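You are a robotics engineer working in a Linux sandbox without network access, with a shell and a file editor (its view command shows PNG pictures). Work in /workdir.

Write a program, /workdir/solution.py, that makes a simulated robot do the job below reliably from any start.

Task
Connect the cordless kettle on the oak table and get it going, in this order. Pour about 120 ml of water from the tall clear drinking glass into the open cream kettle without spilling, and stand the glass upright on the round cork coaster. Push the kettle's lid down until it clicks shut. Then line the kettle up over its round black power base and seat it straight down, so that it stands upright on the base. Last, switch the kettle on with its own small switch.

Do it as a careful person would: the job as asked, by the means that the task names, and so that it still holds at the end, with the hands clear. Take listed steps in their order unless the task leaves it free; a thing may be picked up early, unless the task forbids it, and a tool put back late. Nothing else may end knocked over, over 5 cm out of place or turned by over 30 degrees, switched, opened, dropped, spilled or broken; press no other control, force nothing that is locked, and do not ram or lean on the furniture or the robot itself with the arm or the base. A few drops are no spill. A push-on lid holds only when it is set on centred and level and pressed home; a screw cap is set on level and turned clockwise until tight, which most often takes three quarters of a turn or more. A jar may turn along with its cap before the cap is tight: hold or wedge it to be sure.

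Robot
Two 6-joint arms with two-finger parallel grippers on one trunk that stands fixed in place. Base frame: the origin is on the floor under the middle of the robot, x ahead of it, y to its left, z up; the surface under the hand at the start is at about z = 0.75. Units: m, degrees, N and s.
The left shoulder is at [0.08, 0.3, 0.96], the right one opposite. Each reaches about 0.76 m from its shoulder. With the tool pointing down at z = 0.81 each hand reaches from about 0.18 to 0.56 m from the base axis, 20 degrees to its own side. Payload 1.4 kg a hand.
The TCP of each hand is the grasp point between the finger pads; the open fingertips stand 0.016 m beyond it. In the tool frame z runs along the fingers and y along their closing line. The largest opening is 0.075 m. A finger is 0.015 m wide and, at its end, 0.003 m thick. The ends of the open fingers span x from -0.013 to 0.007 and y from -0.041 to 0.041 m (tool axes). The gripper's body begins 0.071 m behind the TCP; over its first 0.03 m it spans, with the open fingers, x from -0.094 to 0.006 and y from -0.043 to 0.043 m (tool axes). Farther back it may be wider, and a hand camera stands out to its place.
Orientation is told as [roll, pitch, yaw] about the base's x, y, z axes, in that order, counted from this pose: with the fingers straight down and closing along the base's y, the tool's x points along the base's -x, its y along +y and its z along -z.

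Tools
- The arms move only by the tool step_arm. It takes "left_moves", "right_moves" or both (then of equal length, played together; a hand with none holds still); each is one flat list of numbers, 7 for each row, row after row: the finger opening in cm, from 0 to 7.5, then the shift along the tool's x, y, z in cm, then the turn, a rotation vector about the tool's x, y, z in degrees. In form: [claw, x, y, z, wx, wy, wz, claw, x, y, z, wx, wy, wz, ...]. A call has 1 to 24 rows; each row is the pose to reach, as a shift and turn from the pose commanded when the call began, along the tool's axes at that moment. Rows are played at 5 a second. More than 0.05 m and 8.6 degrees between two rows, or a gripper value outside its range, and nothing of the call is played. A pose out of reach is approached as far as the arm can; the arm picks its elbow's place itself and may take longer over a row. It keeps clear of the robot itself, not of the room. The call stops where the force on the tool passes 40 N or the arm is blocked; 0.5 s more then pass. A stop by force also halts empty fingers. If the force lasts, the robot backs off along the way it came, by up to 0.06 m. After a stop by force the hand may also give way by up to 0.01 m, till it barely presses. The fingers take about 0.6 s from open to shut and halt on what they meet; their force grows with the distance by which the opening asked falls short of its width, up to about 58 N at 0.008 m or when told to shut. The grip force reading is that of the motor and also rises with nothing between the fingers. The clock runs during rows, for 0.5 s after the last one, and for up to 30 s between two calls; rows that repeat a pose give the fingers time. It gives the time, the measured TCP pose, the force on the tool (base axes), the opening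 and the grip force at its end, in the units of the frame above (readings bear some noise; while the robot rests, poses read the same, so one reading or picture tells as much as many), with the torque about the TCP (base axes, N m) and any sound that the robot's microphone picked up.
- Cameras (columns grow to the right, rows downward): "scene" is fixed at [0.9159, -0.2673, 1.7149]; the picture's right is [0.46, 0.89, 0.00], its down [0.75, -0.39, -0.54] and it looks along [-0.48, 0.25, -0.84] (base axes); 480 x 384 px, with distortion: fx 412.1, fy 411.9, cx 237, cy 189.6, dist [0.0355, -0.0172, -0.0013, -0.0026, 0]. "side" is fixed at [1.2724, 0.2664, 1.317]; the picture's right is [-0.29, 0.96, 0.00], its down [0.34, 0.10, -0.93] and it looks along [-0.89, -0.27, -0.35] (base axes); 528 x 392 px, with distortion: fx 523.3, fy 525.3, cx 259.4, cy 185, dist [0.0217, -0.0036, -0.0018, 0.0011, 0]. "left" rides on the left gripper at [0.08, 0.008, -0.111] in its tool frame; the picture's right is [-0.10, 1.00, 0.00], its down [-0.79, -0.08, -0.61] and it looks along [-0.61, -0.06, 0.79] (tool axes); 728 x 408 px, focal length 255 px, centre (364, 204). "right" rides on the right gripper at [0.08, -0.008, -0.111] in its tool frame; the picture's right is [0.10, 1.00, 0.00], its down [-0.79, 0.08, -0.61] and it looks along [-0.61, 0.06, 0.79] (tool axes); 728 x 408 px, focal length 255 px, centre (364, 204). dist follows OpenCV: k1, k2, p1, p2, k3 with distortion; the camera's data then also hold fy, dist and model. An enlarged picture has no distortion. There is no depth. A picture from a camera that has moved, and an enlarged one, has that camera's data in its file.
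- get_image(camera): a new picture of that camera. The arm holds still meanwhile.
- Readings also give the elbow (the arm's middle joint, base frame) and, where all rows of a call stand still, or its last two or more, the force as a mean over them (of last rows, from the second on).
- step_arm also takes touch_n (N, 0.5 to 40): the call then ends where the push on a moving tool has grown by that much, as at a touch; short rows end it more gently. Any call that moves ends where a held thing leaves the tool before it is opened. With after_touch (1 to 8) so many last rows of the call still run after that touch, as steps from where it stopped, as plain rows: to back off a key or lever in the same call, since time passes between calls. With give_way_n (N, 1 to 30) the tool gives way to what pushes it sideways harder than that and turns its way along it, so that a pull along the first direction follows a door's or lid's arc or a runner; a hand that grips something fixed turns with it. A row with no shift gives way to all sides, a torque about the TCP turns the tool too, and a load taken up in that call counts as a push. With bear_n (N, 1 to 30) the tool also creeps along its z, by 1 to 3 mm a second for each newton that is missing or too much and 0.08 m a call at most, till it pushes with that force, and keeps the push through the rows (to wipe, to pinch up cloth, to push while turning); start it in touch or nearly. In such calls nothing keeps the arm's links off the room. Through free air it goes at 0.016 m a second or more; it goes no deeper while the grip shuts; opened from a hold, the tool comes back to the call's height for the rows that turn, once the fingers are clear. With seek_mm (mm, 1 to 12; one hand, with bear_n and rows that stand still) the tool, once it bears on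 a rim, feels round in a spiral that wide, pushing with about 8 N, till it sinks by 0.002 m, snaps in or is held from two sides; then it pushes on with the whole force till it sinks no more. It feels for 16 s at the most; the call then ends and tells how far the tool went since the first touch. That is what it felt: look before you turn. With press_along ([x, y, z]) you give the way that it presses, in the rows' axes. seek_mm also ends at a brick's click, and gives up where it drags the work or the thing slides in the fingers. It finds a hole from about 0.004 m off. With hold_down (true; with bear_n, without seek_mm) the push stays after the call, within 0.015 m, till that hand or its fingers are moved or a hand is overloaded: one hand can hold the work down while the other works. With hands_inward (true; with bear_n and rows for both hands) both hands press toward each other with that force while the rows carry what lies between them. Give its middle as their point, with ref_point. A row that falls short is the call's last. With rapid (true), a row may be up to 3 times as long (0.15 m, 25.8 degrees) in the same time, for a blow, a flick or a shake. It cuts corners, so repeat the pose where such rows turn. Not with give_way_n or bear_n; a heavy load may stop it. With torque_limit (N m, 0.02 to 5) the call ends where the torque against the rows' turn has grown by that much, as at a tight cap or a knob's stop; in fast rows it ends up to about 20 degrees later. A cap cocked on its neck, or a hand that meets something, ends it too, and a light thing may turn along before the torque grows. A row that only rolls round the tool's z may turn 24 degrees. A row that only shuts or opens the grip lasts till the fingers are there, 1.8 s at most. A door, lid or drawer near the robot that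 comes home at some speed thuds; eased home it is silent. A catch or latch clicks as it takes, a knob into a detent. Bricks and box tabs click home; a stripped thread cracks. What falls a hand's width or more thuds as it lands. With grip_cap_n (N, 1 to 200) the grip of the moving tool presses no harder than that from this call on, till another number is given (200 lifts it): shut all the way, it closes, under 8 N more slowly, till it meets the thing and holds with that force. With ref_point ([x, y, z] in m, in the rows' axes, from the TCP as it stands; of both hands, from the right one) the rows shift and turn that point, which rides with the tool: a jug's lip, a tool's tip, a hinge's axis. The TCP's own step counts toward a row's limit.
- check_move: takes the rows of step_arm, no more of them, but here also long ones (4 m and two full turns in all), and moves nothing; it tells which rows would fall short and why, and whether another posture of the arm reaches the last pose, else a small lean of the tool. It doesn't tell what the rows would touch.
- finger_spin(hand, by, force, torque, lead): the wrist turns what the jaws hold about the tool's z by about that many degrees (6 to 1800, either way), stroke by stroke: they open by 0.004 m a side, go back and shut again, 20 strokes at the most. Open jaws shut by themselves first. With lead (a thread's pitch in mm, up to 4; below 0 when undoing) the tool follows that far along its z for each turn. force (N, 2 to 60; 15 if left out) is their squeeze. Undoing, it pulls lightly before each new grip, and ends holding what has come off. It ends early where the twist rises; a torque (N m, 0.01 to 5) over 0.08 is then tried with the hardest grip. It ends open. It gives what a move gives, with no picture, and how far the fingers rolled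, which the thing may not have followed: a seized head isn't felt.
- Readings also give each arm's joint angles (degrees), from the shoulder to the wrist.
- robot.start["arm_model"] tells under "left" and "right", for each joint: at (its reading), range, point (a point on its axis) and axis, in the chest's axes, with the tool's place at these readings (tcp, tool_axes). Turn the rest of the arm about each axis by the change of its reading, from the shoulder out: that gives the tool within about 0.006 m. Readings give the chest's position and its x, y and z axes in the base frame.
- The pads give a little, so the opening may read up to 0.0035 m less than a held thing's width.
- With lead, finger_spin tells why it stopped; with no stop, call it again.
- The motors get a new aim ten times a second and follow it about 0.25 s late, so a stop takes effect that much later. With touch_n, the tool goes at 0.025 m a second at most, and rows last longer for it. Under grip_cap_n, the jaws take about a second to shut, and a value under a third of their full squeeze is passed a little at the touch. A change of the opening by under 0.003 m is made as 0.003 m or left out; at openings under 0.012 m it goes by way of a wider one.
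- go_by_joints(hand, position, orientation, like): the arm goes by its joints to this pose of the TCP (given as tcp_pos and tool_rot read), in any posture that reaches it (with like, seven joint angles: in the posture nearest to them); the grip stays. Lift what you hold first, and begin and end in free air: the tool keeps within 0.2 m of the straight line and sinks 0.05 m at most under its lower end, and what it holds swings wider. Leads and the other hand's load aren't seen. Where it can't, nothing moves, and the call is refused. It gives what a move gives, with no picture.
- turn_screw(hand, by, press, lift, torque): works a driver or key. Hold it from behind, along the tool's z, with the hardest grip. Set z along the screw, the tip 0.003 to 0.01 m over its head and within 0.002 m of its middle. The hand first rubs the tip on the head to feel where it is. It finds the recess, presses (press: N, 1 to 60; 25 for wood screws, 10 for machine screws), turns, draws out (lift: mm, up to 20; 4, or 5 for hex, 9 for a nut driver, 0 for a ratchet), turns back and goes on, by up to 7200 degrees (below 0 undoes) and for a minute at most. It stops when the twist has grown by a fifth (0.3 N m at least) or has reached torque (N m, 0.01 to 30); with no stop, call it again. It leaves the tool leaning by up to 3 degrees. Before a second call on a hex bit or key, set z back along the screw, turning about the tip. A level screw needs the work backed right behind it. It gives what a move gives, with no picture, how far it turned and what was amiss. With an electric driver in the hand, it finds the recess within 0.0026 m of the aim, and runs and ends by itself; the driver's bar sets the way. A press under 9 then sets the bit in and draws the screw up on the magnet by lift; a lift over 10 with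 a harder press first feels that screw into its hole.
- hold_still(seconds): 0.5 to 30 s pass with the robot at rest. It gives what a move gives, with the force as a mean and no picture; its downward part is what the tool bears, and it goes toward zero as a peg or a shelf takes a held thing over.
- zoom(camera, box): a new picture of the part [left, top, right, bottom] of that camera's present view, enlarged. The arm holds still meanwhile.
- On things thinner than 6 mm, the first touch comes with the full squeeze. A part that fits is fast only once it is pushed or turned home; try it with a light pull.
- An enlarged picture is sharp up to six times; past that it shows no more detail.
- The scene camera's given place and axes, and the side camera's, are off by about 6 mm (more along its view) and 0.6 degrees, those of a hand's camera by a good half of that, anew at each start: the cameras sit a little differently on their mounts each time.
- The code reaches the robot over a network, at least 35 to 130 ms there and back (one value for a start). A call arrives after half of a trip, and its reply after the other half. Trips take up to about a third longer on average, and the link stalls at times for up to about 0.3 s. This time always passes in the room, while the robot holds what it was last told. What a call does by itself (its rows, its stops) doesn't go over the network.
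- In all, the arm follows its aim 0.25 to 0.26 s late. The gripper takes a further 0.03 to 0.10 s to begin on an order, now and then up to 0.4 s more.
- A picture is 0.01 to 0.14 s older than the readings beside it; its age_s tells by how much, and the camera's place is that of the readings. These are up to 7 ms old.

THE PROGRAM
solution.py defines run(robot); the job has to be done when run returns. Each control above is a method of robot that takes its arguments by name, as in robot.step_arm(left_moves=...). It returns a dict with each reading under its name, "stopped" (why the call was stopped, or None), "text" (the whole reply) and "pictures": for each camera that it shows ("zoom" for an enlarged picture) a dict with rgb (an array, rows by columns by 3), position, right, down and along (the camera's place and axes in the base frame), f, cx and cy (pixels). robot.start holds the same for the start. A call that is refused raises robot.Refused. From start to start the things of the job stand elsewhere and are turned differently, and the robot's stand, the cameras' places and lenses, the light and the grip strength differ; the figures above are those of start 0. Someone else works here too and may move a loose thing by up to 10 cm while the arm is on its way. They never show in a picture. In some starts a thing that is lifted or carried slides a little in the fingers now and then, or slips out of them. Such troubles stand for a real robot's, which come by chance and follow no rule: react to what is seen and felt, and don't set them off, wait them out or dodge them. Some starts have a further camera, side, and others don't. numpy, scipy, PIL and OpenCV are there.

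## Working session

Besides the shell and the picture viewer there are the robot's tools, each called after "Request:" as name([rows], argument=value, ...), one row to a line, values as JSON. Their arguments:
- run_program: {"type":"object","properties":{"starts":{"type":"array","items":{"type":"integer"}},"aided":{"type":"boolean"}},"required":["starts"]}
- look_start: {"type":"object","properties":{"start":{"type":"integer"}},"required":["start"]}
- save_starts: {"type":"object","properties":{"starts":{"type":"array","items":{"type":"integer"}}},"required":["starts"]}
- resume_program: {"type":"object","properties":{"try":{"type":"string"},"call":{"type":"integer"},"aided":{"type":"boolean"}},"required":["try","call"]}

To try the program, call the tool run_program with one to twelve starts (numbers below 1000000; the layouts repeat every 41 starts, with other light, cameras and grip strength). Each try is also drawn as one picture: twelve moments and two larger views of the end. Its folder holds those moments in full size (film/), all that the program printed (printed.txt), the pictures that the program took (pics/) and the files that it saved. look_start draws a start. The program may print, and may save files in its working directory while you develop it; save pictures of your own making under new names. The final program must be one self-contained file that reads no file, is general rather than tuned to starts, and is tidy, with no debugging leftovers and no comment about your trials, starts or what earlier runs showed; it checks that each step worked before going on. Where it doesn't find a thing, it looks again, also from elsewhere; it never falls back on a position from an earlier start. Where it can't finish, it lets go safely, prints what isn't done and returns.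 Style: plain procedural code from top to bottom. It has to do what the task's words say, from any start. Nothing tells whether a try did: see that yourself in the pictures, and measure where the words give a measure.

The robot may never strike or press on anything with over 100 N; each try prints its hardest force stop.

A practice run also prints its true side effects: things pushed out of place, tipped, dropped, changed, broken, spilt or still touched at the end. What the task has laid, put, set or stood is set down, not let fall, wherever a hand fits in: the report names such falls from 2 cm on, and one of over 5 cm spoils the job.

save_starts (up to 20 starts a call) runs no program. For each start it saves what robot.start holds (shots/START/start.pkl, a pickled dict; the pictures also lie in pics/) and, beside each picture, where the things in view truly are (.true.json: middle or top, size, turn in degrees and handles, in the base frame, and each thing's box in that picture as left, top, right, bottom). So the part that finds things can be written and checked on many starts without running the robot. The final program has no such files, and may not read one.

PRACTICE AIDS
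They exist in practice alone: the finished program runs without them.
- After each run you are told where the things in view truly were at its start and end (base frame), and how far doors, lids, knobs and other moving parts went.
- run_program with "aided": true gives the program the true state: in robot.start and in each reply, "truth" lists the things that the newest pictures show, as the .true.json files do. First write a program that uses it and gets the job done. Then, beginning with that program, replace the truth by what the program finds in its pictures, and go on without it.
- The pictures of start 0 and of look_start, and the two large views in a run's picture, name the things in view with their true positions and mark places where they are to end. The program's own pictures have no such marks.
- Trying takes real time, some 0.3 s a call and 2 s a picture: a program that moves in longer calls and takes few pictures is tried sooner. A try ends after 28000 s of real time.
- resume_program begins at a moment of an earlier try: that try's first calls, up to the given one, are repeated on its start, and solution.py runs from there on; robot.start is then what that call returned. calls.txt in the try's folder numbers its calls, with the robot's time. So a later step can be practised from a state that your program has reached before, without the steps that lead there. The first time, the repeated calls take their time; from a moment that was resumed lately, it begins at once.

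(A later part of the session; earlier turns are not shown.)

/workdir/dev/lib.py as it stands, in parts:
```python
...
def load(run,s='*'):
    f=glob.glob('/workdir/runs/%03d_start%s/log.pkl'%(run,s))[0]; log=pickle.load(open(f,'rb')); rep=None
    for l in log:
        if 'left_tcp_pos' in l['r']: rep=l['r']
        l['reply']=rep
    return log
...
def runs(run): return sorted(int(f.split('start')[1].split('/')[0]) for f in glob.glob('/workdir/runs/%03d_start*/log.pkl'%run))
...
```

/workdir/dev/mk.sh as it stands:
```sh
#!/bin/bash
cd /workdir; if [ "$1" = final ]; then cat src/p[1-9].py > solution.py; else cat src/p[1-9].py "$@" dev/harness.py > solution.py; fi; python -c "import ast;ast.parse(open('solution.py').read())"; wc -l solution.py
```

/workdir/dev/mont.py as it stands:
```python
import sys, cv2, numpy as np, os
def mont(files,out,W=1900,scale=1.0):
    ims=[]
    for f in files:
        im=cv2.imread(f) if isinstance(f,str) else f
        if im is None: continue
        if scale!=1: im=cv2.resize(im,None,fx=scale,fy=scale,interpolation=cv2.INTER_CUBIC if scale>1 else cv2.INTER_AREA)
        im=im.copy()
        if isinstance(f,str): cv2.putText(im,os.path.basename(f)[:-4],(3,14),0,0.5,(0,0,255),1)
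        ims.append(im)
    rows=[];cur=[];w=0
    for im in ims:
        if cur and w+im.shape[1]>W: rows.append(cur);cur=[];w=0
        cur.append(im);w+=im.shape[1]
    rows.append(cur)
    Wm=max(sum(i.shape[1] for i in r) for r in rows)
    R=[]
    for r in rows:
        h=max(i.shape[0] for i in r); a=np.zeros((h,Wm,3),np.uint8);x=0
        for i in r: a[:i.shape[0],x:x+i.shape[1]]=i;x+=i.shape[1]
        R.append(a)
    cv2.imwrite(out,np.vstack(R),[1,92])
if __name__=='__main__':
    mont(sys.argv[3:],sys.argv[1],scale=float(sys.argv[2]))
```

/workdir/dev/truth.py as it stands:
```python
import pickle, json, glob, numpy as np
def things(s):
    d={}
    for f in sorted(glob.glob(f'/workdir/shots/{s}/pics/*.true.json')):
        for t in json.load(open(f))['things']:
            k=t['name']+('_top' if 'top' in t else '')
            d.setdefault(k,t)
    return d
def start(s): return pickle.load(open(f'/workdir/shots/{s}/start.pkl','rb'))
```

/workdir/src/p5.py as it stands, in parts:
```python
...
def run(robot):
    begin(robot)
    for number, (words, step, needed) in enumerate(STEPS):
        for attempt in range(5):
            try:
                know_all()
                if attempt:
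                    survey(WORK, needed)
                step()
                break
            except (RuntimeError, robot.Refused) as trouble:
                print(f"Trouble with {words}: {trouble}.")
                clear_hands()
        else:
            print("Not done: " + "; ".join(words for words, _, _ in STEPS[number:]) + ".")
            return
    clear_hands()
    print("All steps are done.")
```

Request:
run_program(starts=[60,56,64,65,66,67,68,69,70,71,72,75], aided=true)

```text
start 60: the program ran to its end; ended at 378 s after 268 calls; force stops 0; side effects: none; picture: runs/043_start60/film.png
truly, at the start (base frame, m): tall glass middle [0.328, -0.257, 0.838], turned 20.0 degrees; kettle middle [0.495, -0.008, 0.848], turned 35.0 degrees; coaster middle [0.533, -0.216, 0.753], turned -84.0 degrees; kettle lid middle [0.512, 0.005, 1.006], turned to 81.8 degrees (shut 0.0, open 82.0); kettle base top [0.398, 0.327, 0.767], turned -166.0 degrees; kettle switch middle [0.569, -0.074, 0.772], turned to 0.0 degrees (shut 0.0, open 14.0); sugar bowl lid middle [0.38, -0.36, 0.826], turned 90.0 degrees; sugar bowl middle [0.38, -0.36, 0.782], turned 90.0 degrees; kettle base middle [0.398, 0.327, 0.761], turned -166.0 degrees; kettle base cord middle [0.333, 0.385, 0.791]; kettle plug middle [0.37, 0.508, 0.89], turned 0.0 degrees; iron plug middle [0.62, 0.508, 0.89], turned 0.0 degrees; water jug middle [0.4, -0.6, 0.855], turned 120.0 degrees; upholstery button middle [0.62, -0.5, 0.758], turned 90.0 degrees; lid middle [0.66, -0.6, 0.839], turned 90.0 degrees; iron heat dial middle [0.78, 0.185, 0.835], turned to 0.0 degrees (shut 0.0, open 270.0)
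truly, at the end (base frame, m): tall glass middle [0.533, -0.215, 0.844], turned -7.0 degrees; kettle middle [0.377, 0.3, 0.864], turned -125.0 degrees; coaster middle [0.533, -0.216, 0.753], turned -84.0 degrees; kettle lid middle [0.393, 0.323, 0.965], turned to -0.0 degrees (shut 0.0, open 82.0); kettle base top [0.398, 0.327, 0.767], turned -166.0 degrees; kettle switch middle [0.285, 0.335, 0.779], turned to 14.0 degrees (shut 0.0, open 14.0); kettle plug middle [0.37, 0.508, 0.89], turned 0.0 degrees; sugar bowl lid middle [0.38, -0.36, 0.826], turned 90.0 degrees; kettle base cord middle [0.333, 0.385, 0.791]; sugar bowl middle [0.38, -0.36, 0.782], turned 90.0 degrees; kettle base middle [0.398, 0.327, 0.761], turned -166.0 degrees; water jug middle [0.4, -0.6, 0.855], turned 120.0 degrees
truly, parts that move: kettle lid turns from 0 (shut) to 82 (open) degrees: 81.8 at the start, -0 to 82 on the way, -0 at the end; kettle switch turns from 0 (shut) to 14 (open) degrees: 0 at the start, 0 to 14 on the way, 14 at the end; iron heat dial turns from 0 (shut) to 270 (open) degrees: 0 at the start, 0 to 0 on the way, 0 at the end
Poured about 119 ml.
Trouble with seating the kettle on its base: the kettle has slid down in the fingers.
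Trouble with seating the kettle on its base: the kettle has slid down in the fingers.
All steps are done.
calls 268 sim 377.6 real 1096 cpu 79 MB 304

start 56: the program ran to its end; ended at 237 s after 172 calls; force stops 0; side effects: none; picture: runs/043_start56/film.png
truly, at the start (base frame, m): tall glass middle [0.422, -0.278, 0.838], turned 69.0 degrees; kettle middle [0.494, -0.008, 0.848], turned -159.0 degrees; coaster middle [0.611, -0.333, 0.753], turned -83.0 degrees; kettle lid middle [0.474, -0.017, 1.006], turned to 81.8 degrees (shut 0.0, open 82.0); kettle base top [0.458, 0.318, 0.767], turned -162.0 degrees; kettle switch middle [0.437, 0.073, 0.772], turned to 0.0 degrees (shut 0.0, open 14.0); kettle base cord middle [0.382, 0.352, 0.786]; kettle base middle [0.458, 0.318, 0.761], turned -162.0 degrees; kettle plug middle [0.42, 0.458, 0.89], turned 0.0 degrees; sugar bowl lid middle [0.43, -0.41, 0.826], turned 90.0 degrees; sugar bowl middle [0.43, -0.41, 0.782], turned 90.0 degrees; water jug middle [0.45, -0.65, 0.855], turned 120.0 degrees; iron plug middle [0.67, 0.458, 0.89], turned 0.0 degrees; spray bottle middle [0.42, -0.86, 0.885], turned 70.0 degrees; dial middle [0.6, -0.73, 0.798], turned to 0.0 degrees (shut 0.0, open 355.0); upholstery button middle [0.675, -0.44, 0.758], turned 90.0 degrees
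truly, at the end (base frame, m): tall glass middle [0.608, -0.332, 0.844], turned 76.0 degrees; kettle middle [0.441, 0.292, 0.864], turned -120.0 degrees; coaster middle [0.612, -0.333, 0.753], turned -83.0 degrees; kettle lid middle [0.455, 0.316, 0.965], turned to -0.0 degrees (shut 0.0, open 82.0); kettle switch middle [0.346, 0.318, 0.779], turned to 13.9 degrees (shut 0.0, open 14.0); kettle plug middle [0.42, 0.458, 0.89], turned 0.0 degrees; kettle base cord middle [0.383, 0.353, 0.784]; sugar bowl lid middle [0.43, -0.41, 0.826], turned 90.0 degrees; sugar bowl middle [0.43, -0.41, 0.782], turned 90.0 degrees; kettle base middle [0.458, 0.318, 0.761], turned -162.0 degrees
truly, parts that move: kettle lid turns from 0 (shut) to 82 (open) degrees: 81.8 at the start, -0 to 81.9 on the way, -0 at the end; kettle switch turns from 0 (shut) to 14 (open) degrees: 0 at the start, 0 to 13.9 on the way, 13.9 at the end; dial turns from 0 (shut) to 355 (open) degrees: 0 at the start, 0 to 0 on the way, 0 at the end; spray bottle trigger turns from 0 (shut) to 20 (open) degrees: -0 at the start, -0 to -0 on the way, -0 at the end; iron heat dial turns from 0 (shut) to 270 (open) degrees: 0 at the start, 0 to 0 on the way, 0 at the end
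Poured about 117 ml.
All steps are done.
calls 172 sim 237.3 real 683 cpu 59 MB 275

start 64: the program ran to its end; ended at 234 s after 181 calls; force stops 0; side effects: none; picture: runs/043_start64/film.png
truly, at the start (base frame, m): tall glass middle [0.343, -0.23, 0.838], turned 93.0 degrees; kettle middle [0.48, 0.021, 0.848], turned 90.0 degrees; coaster middle [0.54, -0.182, 0.753], turned -24.0 degrees; kettle lid middle [0.479, 0.043, 1.006], turned to 81.8 degrees (shut 0.0, open 82.0); kettle base top [0.486, 0.306, 0.767], turned 180.0 degrees; kettle switch middle [0.577, 0.045, 0.772], turned to 0.0 degrees (shut 0.0, open 14.0); sugar bowl lid middle [0.38, -0.36, 0.826], turned 90.0 degrees; sugar bowl middle [0.38, -0.36, 0.782], turned 90.0 degrees; kettle base cord middle [0.371, 0.384, 0.785]; kettle base middle [0.486, 0.306, 0.761], turned 180.0 degrees; upholstery button middle [0.625, -0.39, 0.758], turned 90.0 degrees; iron plug middle [0.62, 0.508, 0.89], turned 0.0 degrees; water jug middle [0.4, -0.6, 0.855], turned 120.0 degrees; upholstery button middle [0.62, -0.5, 0.758], turned 90.0 degrees; upholstery button middle [0.67, -0.45, 0.758], turned 90.0 degrees; lid middle [0.66, -0.6, 0.839], turned 90.0 degrees
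truly, at the end (base frame, m): tall glass middle [0.539, -0.176, 0.844], turned 79.0 degrees; kettle middle [0.467, 0.276, 0.864], turned -125.0 degrees; coaster middle [0.54, -0.182, 0.753], turned -24.0 degrees; kettle lid middle [0.483, 0.299, 0.965], turned to -0.0 degrees (shut 0.0, open 82.0); kettle base top [0.486, 0.306, 0.767], turned 180.0 degrees; kettle switch middle [0.375, 0.311, 0.779], turned to 14.0 degrees (shut 0.0, open 14.0); sugar bowl lid middle [0.38, -0.36, 0.826], turned 90.0 degrees; kettle plug middle [0.37, 0.508, 0.89], turned 0.0 degrees; kettle base cord middle [0.371, 0.384, 0.785]; sugar bowl middle [0.38, -0.36, 0.782], turned 90.0 degrees; kettle base middle [0.486, 0.306, 0.761], turned 180.0 degrees; water jug middle [0.4, -0.6, 0.855], turned 120.0 degrees
truly, parts that move: kettle lid turns from 0 (shut) to 82 (open) degrees: 81.8 at the start, -0 to 81.8 on the way, -0 at the end; kettle switch turns from 0 (shut) to 14 (open) degrees: 0 at the start, 0 to 14 on the way, 14 at the end; iron heat dial turns from 0 (shut) to 270 (open) degrees: 0 at the start, 0 to 0 on the way, 0 at the end
Poured about 117 ml.
All steps are done.
calls 181 sim 234.0 real 821 cpu 46 MB 279

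start 65: the program ran to its end; ended at 282 s after 198 calls; force stops 0; side effects: none; picture: runs/043_start65/film.png
truly, at the start (base frame, m): tall glass middle [0.326, -0.129, 0.838], turned 83.0 degrees; kettle middle [0.493, -0.027, 0.848], turned 86.0 degrees; coaster middle [0.578, -0.206, 0.753], turned -91.0 degrees; kettle lid middle [0.494, -0.005, 1.006], turned to 81.8 degrees (shut 0.0, open 82.0); kettle base top [0.453, 0.382, 0.767], turned 154.0 degrees; kettle switch middle [0.591, -0.009, 0.772], turned to 0.0 degrees (shut 0.0, open 14.0); sugar bowl lid middle [0.38, -0.31, 0.826], turned 90.0 degrees; sugar bowl middle [0.38, -0.31, 0.782], turned 90.0 degrees; kettle base middle [0.453, 0.382, 0.761], turned 154.0 degrees; kettle base cord middle [0.341, 0.479, 0.774]; kettle plug middle [0.37, 0.558, 0.89], turned 0.0 degrees; water jug middle [0.4, -0.55, 0.855], turned 120.0 degrees; upholstery button middle [0.625, -0.34, 0.758], turned 90.0 degrees; upholstery button middle [0.62, -0.45, 0.758], turned 90.0 degrees; upholstery button middle [0.67, -0.4, 0.758], turned 90.0 degrees; iron plug middle [0.62, 0.558, 0.89], turned 0.0 degrees
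truly, at the end (base frame, m): tall glass middle [0.574, -0.202, 0.844], turned 76.0 degrees; kettle middle [0.439, 0.353, 0.864], turned -114.0 degrees; coaster middle [0.578, -0.206, 0.753], turned -91.0 degrees; kettle lid middle [0.451, 0.378, 0.965], turned to -0.0 degrees (shut 0.0, open 82.0); kettle base top [0.453, 0.382, 0.767], turned 154.0 degrees; kettle switch middle [0.342, 0.37, 0.779], turned to 14.0 degrees (shut 0.0, open 14.0); sugar bowl lid middle [0.38, -0.31, 0.826], turned 90.0 degrees; sugar bowl middle [0.38, -0.31, 0.782], turned 90.0 degrees; kettle plug middle [0.37, 0.558, 0.89], turned 0.0 degrees; kettle base cord middle [0.341, 0.479, 0.774]; kettle base middle [0.453, 0.382, 0.761], turned 154.0 degrees; water jug middle [0.4, -0.55, 0.855], turned 120.0 degrees
truly, parts that move: kettle lid turns from 0 (shut) to 82 (open) degrees: 81.8 at the start, -0 to 81.9 on the way, -0 at the end; kettle switch turns from 0 (shut) to 14 (open) degrees: 0 at the start, 0 to 14 on the way, 14 at the end; dial turns from 0 (shut) to 355 (open) degrees: 0 at the start, 0 to 0 on the way, 0 at the end; iron heat dial turns from 0 (shut) to 270 (open) degrees: 0 at the start, 0 to 0 on the way, 0 at the end
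Poured about 116 ml.
All steps are done.
calls 198 sim 282.1 real 926 cpu 61 MB 275

start 66: the program ran to its end; ended at 296 s after 233 calls; force stops 0; side effects: none; picture: runs/043_start66/film.png
truly, at the start (base frame, m): tall glass middle [0.442, -0.168, 0.838], turned -31.0 degrees; kettle middle [0.506, 0.049, 0.848], turned 10.0 degrees; coaster middle [0.623, -0.196, 0.753], turned 172.0 degrees; kettle lid middle [0.527, 0.054, 1.006], turned to 81.8 degrees (shut 0.0, open 82.0); kettle base top [0.481, 0.361, 0.767], turned -89.0 degrees; kettle switch middle [0.546, -0.042, 0.772], turned to 0.0 degrees (shut 0.0, open 14.0); sugar bowl lid middle [0.48, -0.36, 0.826], turned 90.0 degrees; sugar bowl middle [0.48, -0.36, 0.782], turned 90.0 degrees; kettle base cord middle [0.511, 0.38, 0.799]; kettle base middle [0.481, 0.361, 0.761], turned -89.0 degrees; kettle plug middle [0.47, 0.508, 0.89], turned 0.0 degrees; water jug middle [0.5, -0.6, 0.855], turned 120.0 degrees; upholstery button middle [0.725, -0.39, 0.758], turned 90.0 degrees; iron plug middle [0.72, 0.508, 0.89], turned 0.0 degrees
truly, at the end (base frame, m): tall glass middle [0.617, -0.194, 0.844], turned -64.0 degrees; kettle middle [0.462, 0.349, 0.867], turned -112.0 degrees; coaster middle [0.623, -0.196, 0.753], turned 172.0 degrees; kettle lid middle [0.467, 0.373, 0.969], turned to -0.0 degrees (shut 0.0, open 82.0); kettle base top [0.478, 0.376, 0.767], turned -81.0 degrees; kettle switch middle [0.37, 0.365, 0.776], turned to 14.0 degrees (shut 0.0, open 14.0); sugar bowl lid middle [0.48, -0.36, 0.826], turned 90.0 degrees; kettle plug middle [0.47, 0.508, 0.89], turned 0.0 degrees; sugar bowl middle [0.48, -0.36, 0.782], turned 90.0 degrees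; kettle base middle [0.478, 0.376, 0.761], turned -81.0 degrees; kettle base cord middle [0.512, 0.402, 0.784]
truly, parts that move: kettle lid turns from 0 (shut) to 82 (open) degrees: 81.8 at the start, -0 to 82 on the way, -0 at the end; kettle switch turns from 0 (shut) to 14 (open) degrees: 0 at the start, 0 to 14 on the way, 14 at the end; iron heat dial turns from 0 (shut) to 270 (open) degrees: 0 at the start, 0 to 0 on the way, 0 at the end
Poured about 116 ml.
All steps are done.
calls 233 sim 295.5 real 911 cpu 67 MB 278

start 67: the program ran to its end; ended at 259 s after 188 calls; force stops 0; side effects: none; picture: runs/043_start67/film.png
truly, at the start (base frame, m): tall glass middle [0.441, -0.289, 0.838], turned 143.0 degrees; kettle middle [0.452, -0.068, 0.848], turned 109.0 degrees; coaster middle [0.58, -0.305, 0.753], turned 3.0 degrees; kettle lid middle [0.444, -0.048, 1.006], turned to 81.8 degrees (shut 0.0, open 82.0); kettle base top [0.484, 0.281, 0.767], turned 17.0 degrees; kettle switch middle [0.535, -0.014, 0.772], turned to 0.0 degrees (shut 0.0, open 14.0); kettle plug middle [0.42, 0.458, 0.89], turned 0.0 degrees; kettle base middle [0.484, 0.281, 0.761], turned 17.0 degrees; sugar bowl lid middle [0.43, -0.41, 0.826], turned 90.0 degrees; kettle base cord middle [0.481, 0.42, 0.774]; sugar bowl middle [0.43, -0.41, 0.782], turned 90.0 degrees; iron plug middle [0.67, 0.458, 0.89], turned 0.0 degrees; water jug middle [0.45, -0.65, 0.855], turned 120.0 degrees; upholstery button middle [0.675, -0.44, 0.758], turned 90.0 degrees
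truly, at the end (base frame, m): tall glass middle [0.576, -0.305, 0.844], turned 157.0 degrees; kettle middle [0.464, 0.257, 0.864], turned -129.0 degrees; coaster middle [0.58, -0.305, 0.753], turned 3.0 degrees; kettle lid middle [0.482, 0.278, 0.965], turned to -0.0 degrees (shut 0.0, open 82.0); kettle base top [0.484, 0.281, 0.767], turned 17.0 degrees; kettle switch middle [0.375, 0.299, 0.779], turned to 14.0 degrees (shut 0.0, open 14.0); kettle plug middle [0.42, 0.458, 0.89], turned 0.0 degrees; sugar bowl lid middle [0.43, -0.41, 0.826], turned 90.0 degrees; sugar bowl middle [0.43, -0.41, 0.782], turned 90.0 degrees; kettle base middle [0.484, 0.281, 0.761], turned 17.0 degrees; kettle base cord middle [0.481, 0.42, 0.774]
truly, parts that move: kettle lid turns from 0 (shut) to 82 (open) degrees: 81.8 at the start, -0 to 81.9 on the way, -0 at the end; kettle switch turns from 0 (shut) to 14 (open) degrees: 0 at the start, 0 to 14 on the way, 14 at the end; iron heat dial turns from 0 (shut) to 270 (open) degrees: 0 at the start, 0 to 0 on the way, 0 at the end
Poured about 115 ml.
All steps are done.
calls 188 sim 258.6 real 888 cpu 59 MB 276

start 68: the program ran to its end; ended at 350 s after 252 calls; force stops 0; side effects: none; picture: runs/043_start68/film.png
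truly, at the start (base frame, m): tall glass middle [0.359, -0.185, 0.838], turned -54.0 degrees; kettle middle [0.52, 0.02, 0.848], turned -108.0 degrees; coaster middle [0.533, -0.275, 0.753], turned -53.0 degrees; kettle lid middle [0.514, -0.001, 1.006], turned to 81.8 degrees (shut 0.0, open 82.0); kettle base top [0.498, 0.28, 0.767], turned 166.0 degrees; kettle switch middle [0.421, 0.028, 0.772], turned to 0.0 degrees (shut 0.0, open 14.0); sugar bowl lid middle [0.38, -0.36, 0.826], turned 90.0 degrees; sugar bowl middle [0.38, -0.36, 0.782], turned 90.0 degrees; kettle base cord middle [0.376, 0.382, 0.785]; kettle base middle [0.498, 0.28, 0.761], turned 166.0 degrees; kettle plug middle [0.37, 0.508, 0.89], turned 0.0 degrees; upholstery button middle [0.625, -0.39, 0.758], turned 90.0 degrees; iron plug middle [0.62, 0.508, 0.89], turned 0.0 degrees; water jug middle [0.4, -0.6, 0.855], turned 120.0 degrees; upholstery button middle [0.62, -0.5, 0.758], turned 90.0 degrees; upholstery button middle [0.67, -0.45, 0.758], turned 90.0 degrees
truly, at the end (base frame, m): tall glass middle [0.532, -0.274, 0.844], turned -113.0 degrees; kettle middle [0.483, 0.258, 0.864], turned -130.0 degrees; coaster middle [0.533, -0.275, 0.753], turned -53.0 degrees; kettle lid middle [0.501, 0.279, 0.965], turned to -0.0 degrees (shut 0.0, open 82.0); kettle base top [0.498, 0.28, 0.767], turned 166.0 degrees; kettle switch middle [0.394, 0.301, 0.779], turned to 14.0 degrees (shut 0.0, open 14.0); sugar bowl lid middle [0.38, -0.36, 0.826], turned 90.0 degrees; kettle plug middle [0.37, 0.508, 0.89], turned 0.0 degrees; kettle base cord middle [0.376, 0.383, 0.785]; sugar bowl middle [0.38, -0.36, 0.782], turned 90.0 degrees; kettle base middle [0.498, 0.28, 0.761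], turned 166.0 degrees; water jug middle [0.4, -0.6, 0.855], turned 120.0 degrees
truly, parts that move: kettle lid turns from 0 (shut) to 82 (open) degrees: 81.8 at the start, -0 to 81.9 on the way, -0 at the end; kettle switch turns from 0 (shut) to 14 (open) degrees: 0 at the start, 0 to 14 on the way, 14 at the end; iron heat dial turns from 0 (shut) to 270 (open) degrees: 0 at the start, 0 to 0 on the way, 0 at the end
Poured about 123 ml.
All steps are done.
calls 252 sim 349.9 real 1019 cpu 73 MB 281

start 69: the program ran to its end; ended at 254 s after 186 calls; force stops 0; side effects: none; picture: runs/043_start69/film.png
truly, at the start (base frame, m): tall glass middle [0.366, -0.236, 0.838], turned -99.0 degrees; kettle middle [0.493, -0.021, 0.848], turned 84.0 degrees; coaster middle [0.515, -0.25, 0.753], turned 179.0 degrees; kettle lid middle [0.495, 0.001, 1.006], turned to 81.8 degrees (shut 0.0, open 82.0); kettle base top [0.503, 0.34, 0.767], turned -170.0 degrees; kettle switch middle [0.592, -0.007, 0.772], turned to 0.0 degrees (shut 0.0, open 14.0); kettle base cord middle [0.381, 0.393, 0.782]; sugar bowl lid middle [0.38, -0.36, 0.826], turned 90.0 degrees; sugar bowl middle [0.38, -0.36, 0.782], turned 90.0 degrees; kettle base middle [0.503, 0.34, 0.761], turned -170.0 degrees; upholstery button middle [0.625, -0.39, 0.758], turned 90.0 degrees; kettle plug middle [0.37, 0.508, 0.89], turned 0.0 degrees; upholstery button middle [0.67, -0.45, 0.758], turned 90.0 degrees; upholstery button middle [0.62, -0.5, 0.758], turned 90.0 degrees; iron plug middle [0.62, 0.508, 0.89], turned 0.0 degrees; armrest cover middle [0.77, -0.166, 0.765], its own corners [[0.894, -0.323, 0.765], [0.893, -0.029, 0.765], [0.666, -0.019, 0.769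], [0.666, -0.311, 0.766]], 100% lying open
truly, at the end (base frame, m): tall glass middle [0.515, -0.25, 0.844], turned -71.0 degrees; kettle middle [0.486, 0.313, 0.864], turned -119.0 degrees; coaster middle [0.515, -0.25, 0.753], turned 179.0 degrees; kettle lid middle [0.5, 0.337, 0.965], turned to -0.0 degrees (shut 0.0, open 82.0); kettle base top [0.503, 0.34, 0.767], turned -170.0 degrees; kettle switch middle [0.391, 0.339, 0.779], turned to 14.0 degrees (shut 0.0, open 14.0); sugar bowl lid middle [0.38, -0.36, 0.826], turned 90.0 degrees; kettle plug middle [0.37, 0.508, 0.89], turned 0.0 degrees; sugar bowl middle [0.38, -0.36, 0.782], turned 90.0 degrees; kettle base cord middle [0.381, 0.393, 0.782]; kettle base middle [0.503, 0.34, 0.761], turned -170.0 degrees; water jug middle [0.4, -0.6, 0.855], turned 120.0 degrees
truly, parts that move: kettle lid turns from 0 (shut) to 82 (open) degrees: 81.8 at the start, -0 to 81.9 on the way, -0 at the end; kettle switch turns from 0 (shut) to 14 (open) degrees: 0 at the start, 0 to 14 on the way, 14 at the end; iron heat dial turns from 0 (shut) to 270 (open) degrees: 0 at the start, 0 to 0 on the way, 0 at the end
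Poured about 122 ml.
All steps are done.
calls 186 sim 253.7 real 832 cpu 48 MB 276

start 70: the program ran to its end; ended at 249 s after 183 calls; force stops 0; side effects: none; picture: runs/043_start70/film.png
truly, at the start (base frame, m): tall glass middle [0.342, -0.243, 0.838], turned 51.0 degrees; kettle middle [0.502, 0.007, 0.848], turned -163.0 degrees; coaster middle [0.543, -0.234, 0.753], turned 143.0 degrees; kettle lid middle [0.481, 0.0, 1.006], turned to 81.8 degrees (shut 0.0, open 82.0); kettle base top [0.51, 0.313, 0.767], turned 2.0 degrees; kettle switch middle [0.45, 0.092, 0.772], turned to 0.0 degrees (shut 0.0, open 14.0); sugar bowl lid middle [0.38, -0.36, 0.826], turned 90.0 degrees; sugar bowl middle [0.38, -0.36, 0.782], turned 90.0 degrees; kettle base middle [0.51, 0.313, 0.761], turned 2.0 degrees; kettle base cord middle [0.486, 0.433, 0.797]; kettle plug middle [0.37, 0.508, 0.89], turned 0.0 degrees; upholstery button middle [0.625, -0.39, 0.758], turned 90.0 degrees; iron plug middle [0.62, 0.508, 0.89], turned 0.0 degrees; water jug middle [0.4, -0.6, 0.855], turned 120.0 degrees; upholstery button middle [0.62, -0.5, 0.758], turned 90.0 degrees; upholstery button middle [0.67, -0.45, 0.758], turned 90.0 degrees
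truly, at the end (base frame, m): tall glass middle [0.542, -0.235, 0.844], turned 71.0 degrees; kettle middle [0.494, 0.289, 0.864], turned -119.0 degrees; coaster middle [0.543, -0.234, 0.753], turned 143.0 degrees; kettle lid middle [0.508, 0.313, 0.965], turned to -0.0 degrees (shut 0.0, open 82.0); kettle base top [0.51, 0.313, 0.767], turned 2.0 degrees; kettle switch middle [0.399, 0.314, 0.779], turned to 14.0 degrees (shut 0.0, open 14.0); sugar bowl lid middle [0.38, -0.36, 0.826], turned 90.0 degrees; kettle plug middle [0.37, 0.508, 0.89], turned 0.0 degrees; sugar bowl middle [0.38, -0.36, 0.782], turned 90.0 degrees; kettle base cord middle [0.486, 0.433, 0.797]; kettle base middle [0.51, 0.313, 0.761], turned 2.0 degrees; water jug middle [0.4, -0.6, 0.855], turned 120.0 degrees
truly, parts that move: kettle lid turns from 0 (shut) to 82 (open) degrees: 81.8 at the start, -0 to 81.9 on the way, -0 at the end; kettle switch turns from 0 (shut) to 14 (open) degrees: 0 at the start, 0 to 14 on the way, 14 at the end; iron heat dial turns from 0 (shut) to 270 (open) degrees: 0 at the start, 0 to 0 on the way, 0 at the end
Poured about 115 ml.
All steps are done.
calls 183 sim 249.2 real 851 cpu 59 MB 276

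start 71: the program ran to its end; ended at 287 s after 204 calls; force stops 0; side effects: none; picture: runs/043_start71/film.png
truly, at the start (base frame, m): tall glass middle [0.345, -0.15, 0.838], turned 155.0 degrees; kettle middle [0.482, -0.008, 0.848], turned -2.0 degrees; coaster middle [0.522, -0.266, 0.753], turned 147.0 degrees; kettle lid middle [0.504, -0.009, 1.006], turned to 81.8 degrees (shut 0.0, open 82.0); kettle base top [0.381, 0.411, 0.767], turned 66.0 degrees; kettle switch middle [0.502, -0.106, 0.772], turned to 0.0 degrees (shut 0.0, open 14.0); sugar bowl lid middle [0.38, -0.31, 0.826], turned 90.0 degrees; sugar bowl middle [0.38, -0.31, 0.782], turned 90.0 degrees; kettle base middle [0.381, 0.411, 0.761], turned 66.0 degrees; kettle plug middle [0.37, 0.558, 0.89], turned 0.0 degrees; water jug middle [0.4, -0.55, 0.855], turned 120.0 degrees; kettle base cord middle [0.336, 0.535, 0.777]; upholstery button middle [0.625, -0.34, 0.758], turned 90.0 degrees; upholstery button middle [0.62, -0.45, 0.758], turned 90.0 degrees; upholstery button middle [0.67, -0.4, 0.758], turned 90.0 degrees; iron plug middle [0.62, 0.558, 0.89], turned 0.0 degrees
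truly, at the end (base frame, m): tall glass middle [0.517, -0.268, 0.844], turned 156.0 degrees; kettle middle [0.375, 0.377, 0.864], turned -105.0 degrees; coaster middle [0.522, -0.266, 0.753], turned 147.0 degrees; kettle lid middle [0.383, 0.404, 0.965], turned to -0.0 degrees (shut 0.0, open 82.0); kettle switch middle [0.277, 0.379, 0.779], turned to 14.0 degrees (shut 0.0, open 14.0); sugar bowl lid middle [0.38, -0.31, 0.826], turned 90.0 degrees; sugar bowl middle [0.38, -0.31, 0.782], turned 90.0 degrees; kettle plug middle [0.37, 0.558, 0.89], turned 0.0 degrees; kettle base middle [0.381, 0.411, 0.761], turned 66.0 degrees; kettle base cord middle [0.336, 0.535, 0.777]; water jug middle [0.4, -0.55, 0.855], turned 120.0 degrees
truly, parts that move: kettle lid turns from 0 (shut) to 82 (open) degrees: 81.8 at the start, -0 to 82 on the way, -0 at the end; kettle switch turns from 0 (shut) to 14 (open) degrees: 0 at the start, 0 to 14 on the way, 14 at the end; dial turns from 0 (shut) to 355 (open) degrees: 0 at the start, 0 to 0 on the way, 0 at the end; iron heat dial turns from 0 (shut) to 270 (open) degrees: 0 at the start, 0 to 0 on the way, 0 at the end
Poured about 120 ml.
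All steps are done.
calls 204 sim 286.7 real 856 cpu 63 MB 275

start 72: the program ran to its end; ended at 261 s after 217 calls; force stops 0; side effects: none; picture: runs/043_start72/film.png
truly, at the start (base frame, m): tall glass middle [0.502, -0.3, 0.838], turned -126.0 degrees; kettle middle [0.522, -0.076, 0.848], turned 95.0 degrees; coaster middle [0.712, -0.152, 0.753], turned 8.0 degrees; kettle lid middle [0.52, -0.054, 1.006], turned to 81.8 degrees (shut 0.0, open 82.0); kettle base top [0.531, 0.311, 0.767], turned -103.0 degrees; kettle switch middle [0.616, -0.043, 0.772], turned to 0.0 degrees (shut 0.0, open 14.0); kettle base cord middle [0.531, 0.335, 0.793]; kettle base middle [0.531, 0.311, 0.761], turned -103.0 degrees; kettle plug middle [0.52, 0.458, 0.89], turned 0.0 degrees; water jug middle [0.55, -0.65, 0.855], turned 120.0 degrees; sugar bowl lid middle [0.53, -0.41, 0.826], turned 90.0 degrees; sugar bowl middle [0.53, -0.41, 0.782], turned 90.0 degrees; spray bottle middle [0.52, -0.86, 0.885], turned 70.0 degrees; iron plug middle [0.77, 0.458, 0.89], turned 0.0 degrees
truly, at the end (base frame, m): tall glass middle [0.712, -0.151, 0.844], turned -91.0 degrees; kettle middle [0.507, 0.289, 0.868], turned -127.0 degrees; coaster middle [0.713, -0.152, 0.753], turned 8.0 degrees; kettle lid middle [0.515, 0.308, 0.97], turned to -0.0 degrees (shut 0.0, open 82.0); kettle base top [0.532, 0.316, 0.767], turned -104.0 degrees; kettle switch middle [0.424, 0.33, 0.776], turned to 14.0 degrees (shut 0.0, open 14.0); kettle plug middle [0.52, 0.458, 0.89], turned 0.0 degrees; sugar bowl lid middle [0.53, -0.41, 0.826], turned 90.0 degrees; kettle base cord middle [0.532, 0.341, 0.783]; kettle base middle [0.532, 0.316,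 0.761], turned -104.0 degrees; sugar bowl middle [0.53, -0.41, 0.782], turned 90.0 degrees
truly, parts that move: kettle lid turns from 0 (shut) to 82 (open) degrees: 81.8 at the start, -0 to 81.9 on the way, -0 at the end; kettle switch turns from 0 (shut) to 14 (open) degrees: 0 at the start, 0 to 14 on the way, 14 at the end; iron heat dial turns from 0 (shut) to 270 (open) degrees: 0 at the start, 0 to 0 on the way, 0 at the end
Poured about 126 ml.
Trouble with seating the kettle on its base: the kettle is not seated on its base.
All steps are done.
calls 217 sim 261.2 real 816 cpu 57 MB 311

start 75: the program ran to its end; ended at 251 s after 179 calls; force stops 0; side effects: none; picture: runs/043_start75/film.png
truly, at the start (base frame, m): tall glass middle [0.34, -0.193, 0.838], turned 179.0 degrees; kettle middle [0.458, -0.007, 0.848], turned 15.0 degrees; coaster middle [0.527, -0.176, 0.753], turned 89.0 degrees; kettle lid middle [0.479, -0.001, 1.006], turned to 81.8 degrees (shut 0.0, open 82.0); kettle base top [0.398, 0.276, 0.767], turned 114.0 degrees; kettle switch middle [0.507, -0.094, 0.772], turned to 0.0 degrees (shut 0.0, open 14.0); sugar bowl lid middle [0.38, -0.36, 0.826], turned 90.0 degrees; sugar bowl middle [0.38, -0.36, 0.782], turned 90.0 degrees; kettle base middle [0.398, 0.276, 0.761], turned 114.0 degrees; kettle base cord middle [0.333, 0.444, 0.773]; kettle plug middle [0.37, 0.508, 0.89], turned 0.0 degrees; upholstery button middle [0.625, -0.39, 0.758], turned 90.0 degrees; iron plug middle [0.62, 0.508, 0.89], turned 0.0 degrees; water jug middle [0.4, -0.6, 0.855], turned 120.0 degrees; lid middle [0.66, -0.6, 0.839], turned 90.0 degrees; iron heat dial middle [0.78, 0.185, 0.835], turned to 0.0 degrees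 (shut 0.0, open 270.0)
truly, at the end (base frame, m): tall glass middle [0.525, -0.176, 0.844], turned 143.0 degrees; kettle middle [0.378, 0.25, 0.864], turned -130.0 degrees; coaster middle [0.527, -0.176, 0.753], turned 89.0 degrees; kettle lid middle [0.396, 0.272, 0.965], turned to -0.0 degrees (shut 0.0, open 82.0); kettle base top [0.398, 0.276, 0.767], turned 114.0 degrees; kettle switch middle [0.289, 0.293, 0.779], turned to 14.0 degrees (shut 0.0, open 14.0); sugar bowl lid middle [0.38, -0.36, 0.826], turned 90.0 degrees; kettle plug middle [0.37, 0.508, 0.89], turned 0.0 degrees; sugar bowl middle [0.38, -0.36, 0.782], turned 90.0 degrees; kettle base cord middle [0.333, 0.444, 0.773]; kettle base middle [0.398, 0.276, 0.761], turned 114.0 degrees; water jug middle [0.4, -0.6, 0.855], turned 120.0 degrees
truly, parts that move: kettle lid turns from 0 (shut) to 82 (open) degrees: 81.8 at the start, -0 to 81.9 on the way, -0 at the end; kettle switch turns from 0 (shut) to 14 (open) degrees: 0 at the start, 0 to 14 on the way, 14 at the end; iron heat dial turns from 0 (shut) to 270 (open) degrees: 0 at the start, 0 to 0 on the way, 0 at the end
Poured about 118 ml.
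All steps are done.
calls 179 sim 251.2 real 899 cpu 57 MB 269
```

```bash
cd /workdir; awk '/grasp left kettle grip \[ *[78]/{f=1} f' runs/043_start60/trace.txt | grep -E "carry W|observe_held|let_go|RAISED|grasp|!!" | cut -c1-215 | head -30; grep -h "grip_force\|gripper_force" -m1 runs/043_start60/calls.txt; cd dev; python - <<'E'
from lib import *
for s in runs(43):
    log=load(43,s); f=[l['reply']['left_gripper_force'] for l in log if abs(l['reply']['left_grip_width']-0.02)<0.002]
    print(s,np.round(np.median(f),1),end='; ')
E
```

```text
#152 239s grasp left kettle grip [ 78.   2. 134.] down 51.7 roll -0.9 w 0.0202
#153 242s carry W 11.3 lag 45mm est [ 0.494 -0.002  0.816] y94 t4.0 | true err [  4. -14.] foot 0.748 y96 t3.0 age 0
#157 242s observe_held le:-0.40 ri:-0.36 sc:-0.39 si:-0.05 le:0.00 ri:0.35 sc:0.25 si:0.24 grip [ 79.   1. 182.] down 45.6 roll 2.4 w 0.0234 est [0.482 0.018 0.755] y95 t3.7 | true err [-1. -5.] foot 0.748 y96 t3.0 
#158 248s carry W 0.0 lag 5mm est [0.483 0.014 0.751] y95 t0.8 | true err [-2. -6.] foot 0.750 y95 t0.0 age 0
#161 253s let_go 
#189 284s grasp left kettle grip [ 78.   3. 132.] down 52.0 roll -1.6 w 0.0202
#190 287s carry W 11.3 lag 54mm est [0.486 0.003 0.801] y94 t3.0 | true err [  3. -10.] foot 0.750 y93 t1.0 age 0
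#194 287s observe_held le:-0.36 ri:-0.19 sc:-0.28 si:-0.05 le:0.10 ri:0.00 sc:0.27 si:0.25 grip [ 78.   1. 177.] down 47.8 roll -1.1 w 0.0240 est [0.481 0.016 0.751] y93 t1.4 | true err [-1. -5.] foot 0.749 y94 t1.0
#195 293s carry W 0.0 lag 6mm est [0.476 0.013 0.748] y93 t1.1 | true err [-3. -5.] foot 0.750 y94 t0.0 age 0
#198 298s let_go 
#226 330s grasp left kettle grip [ 78.   2. 134.] down 51.8 roll -1.5 w 0.0198
#227 332s carry W 11.3 lag 78mm est [0.472 0.015 0.774] y94 t2.0 | true err [-1. -3.] foot 0.765 y94 t3.0 age 0
#231 332s observe_held le:0.12 ri:0.00 sc:0.29 si:0.10 grip [ 80.   2. 135.] down 51.5 roll -1.5 w 0.0198 est [0.47  0.015 0.77 ] y94 t2.6 | true err [-2. -4.] foot 0.765 y94 t3.0 age 0
#232 340s carry W 11.3 lag 51mm est [0.394 0.323 0.814] y-120 t0.4 | true err [-3.  2.] foot 0.808 y-121 t2.0 age 0
#236 340s observe_held le:0.32 ri:0.34 sc:0.37 si:0.16 grip [ 78.   2. 135.] down 49.7 roll -1.1 w 0.0202 est [0.394 0.314 0.812] y-121 t2.3 | true err [-3. -2.] foot 0.808 y-121 t2.0 age 0
#237 343s carry W 11.3 lag 55mm est [0.399 0.324 0.8  ] y-124 t0.3 | true err [-3. -2.] foot 0.800 y-125 t0.0 age 0
#241 343s observe_held le:0.36 ri:0.32 sc:0.35 si:0.20 grip [ 78.   1. 135.] down 49.7 roll -1.1 w 0.0202 est [0.399 0.322 0.8  ] y-125 t0.2 | true err [-2. -3.] foot 0.800 y-125 t0.0 age 0
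#242 348s carry W 0.0 lag 11mm est [0.389 0.32  0.763] y-125 t1.5 | true err [-4. -4.] foot 0.766 y-125 t0.0 age 0
#246 348s observe_held le:0.46 ri:0.35 sc:0.36 si:0.30 grip [ 79.   1. 134.] down 50.3 roll -1.0 w 0.0202 est [0.393 0.321 0.766] y-125 t0.6 | true err [-2. -4.] foot 0.766 y-125 t0.0 age 0
#249 355s let_go 
#263 366s !!  ['heard: click']
56 52.0; 60 60.0; 64 59.0; 65 57.1; 66 58.1; 67 55.9; 68 52.2; 69 58.0; 70 51.0; 71 57.0; 72 49.9; 75 51.2; 
```

```bash
cd /workdir; sed -i 's/for attempt in range(5):/for attempt in range(7):/' src/p5.py; dev/mk.sh
```

```text
2032 solution.py
```

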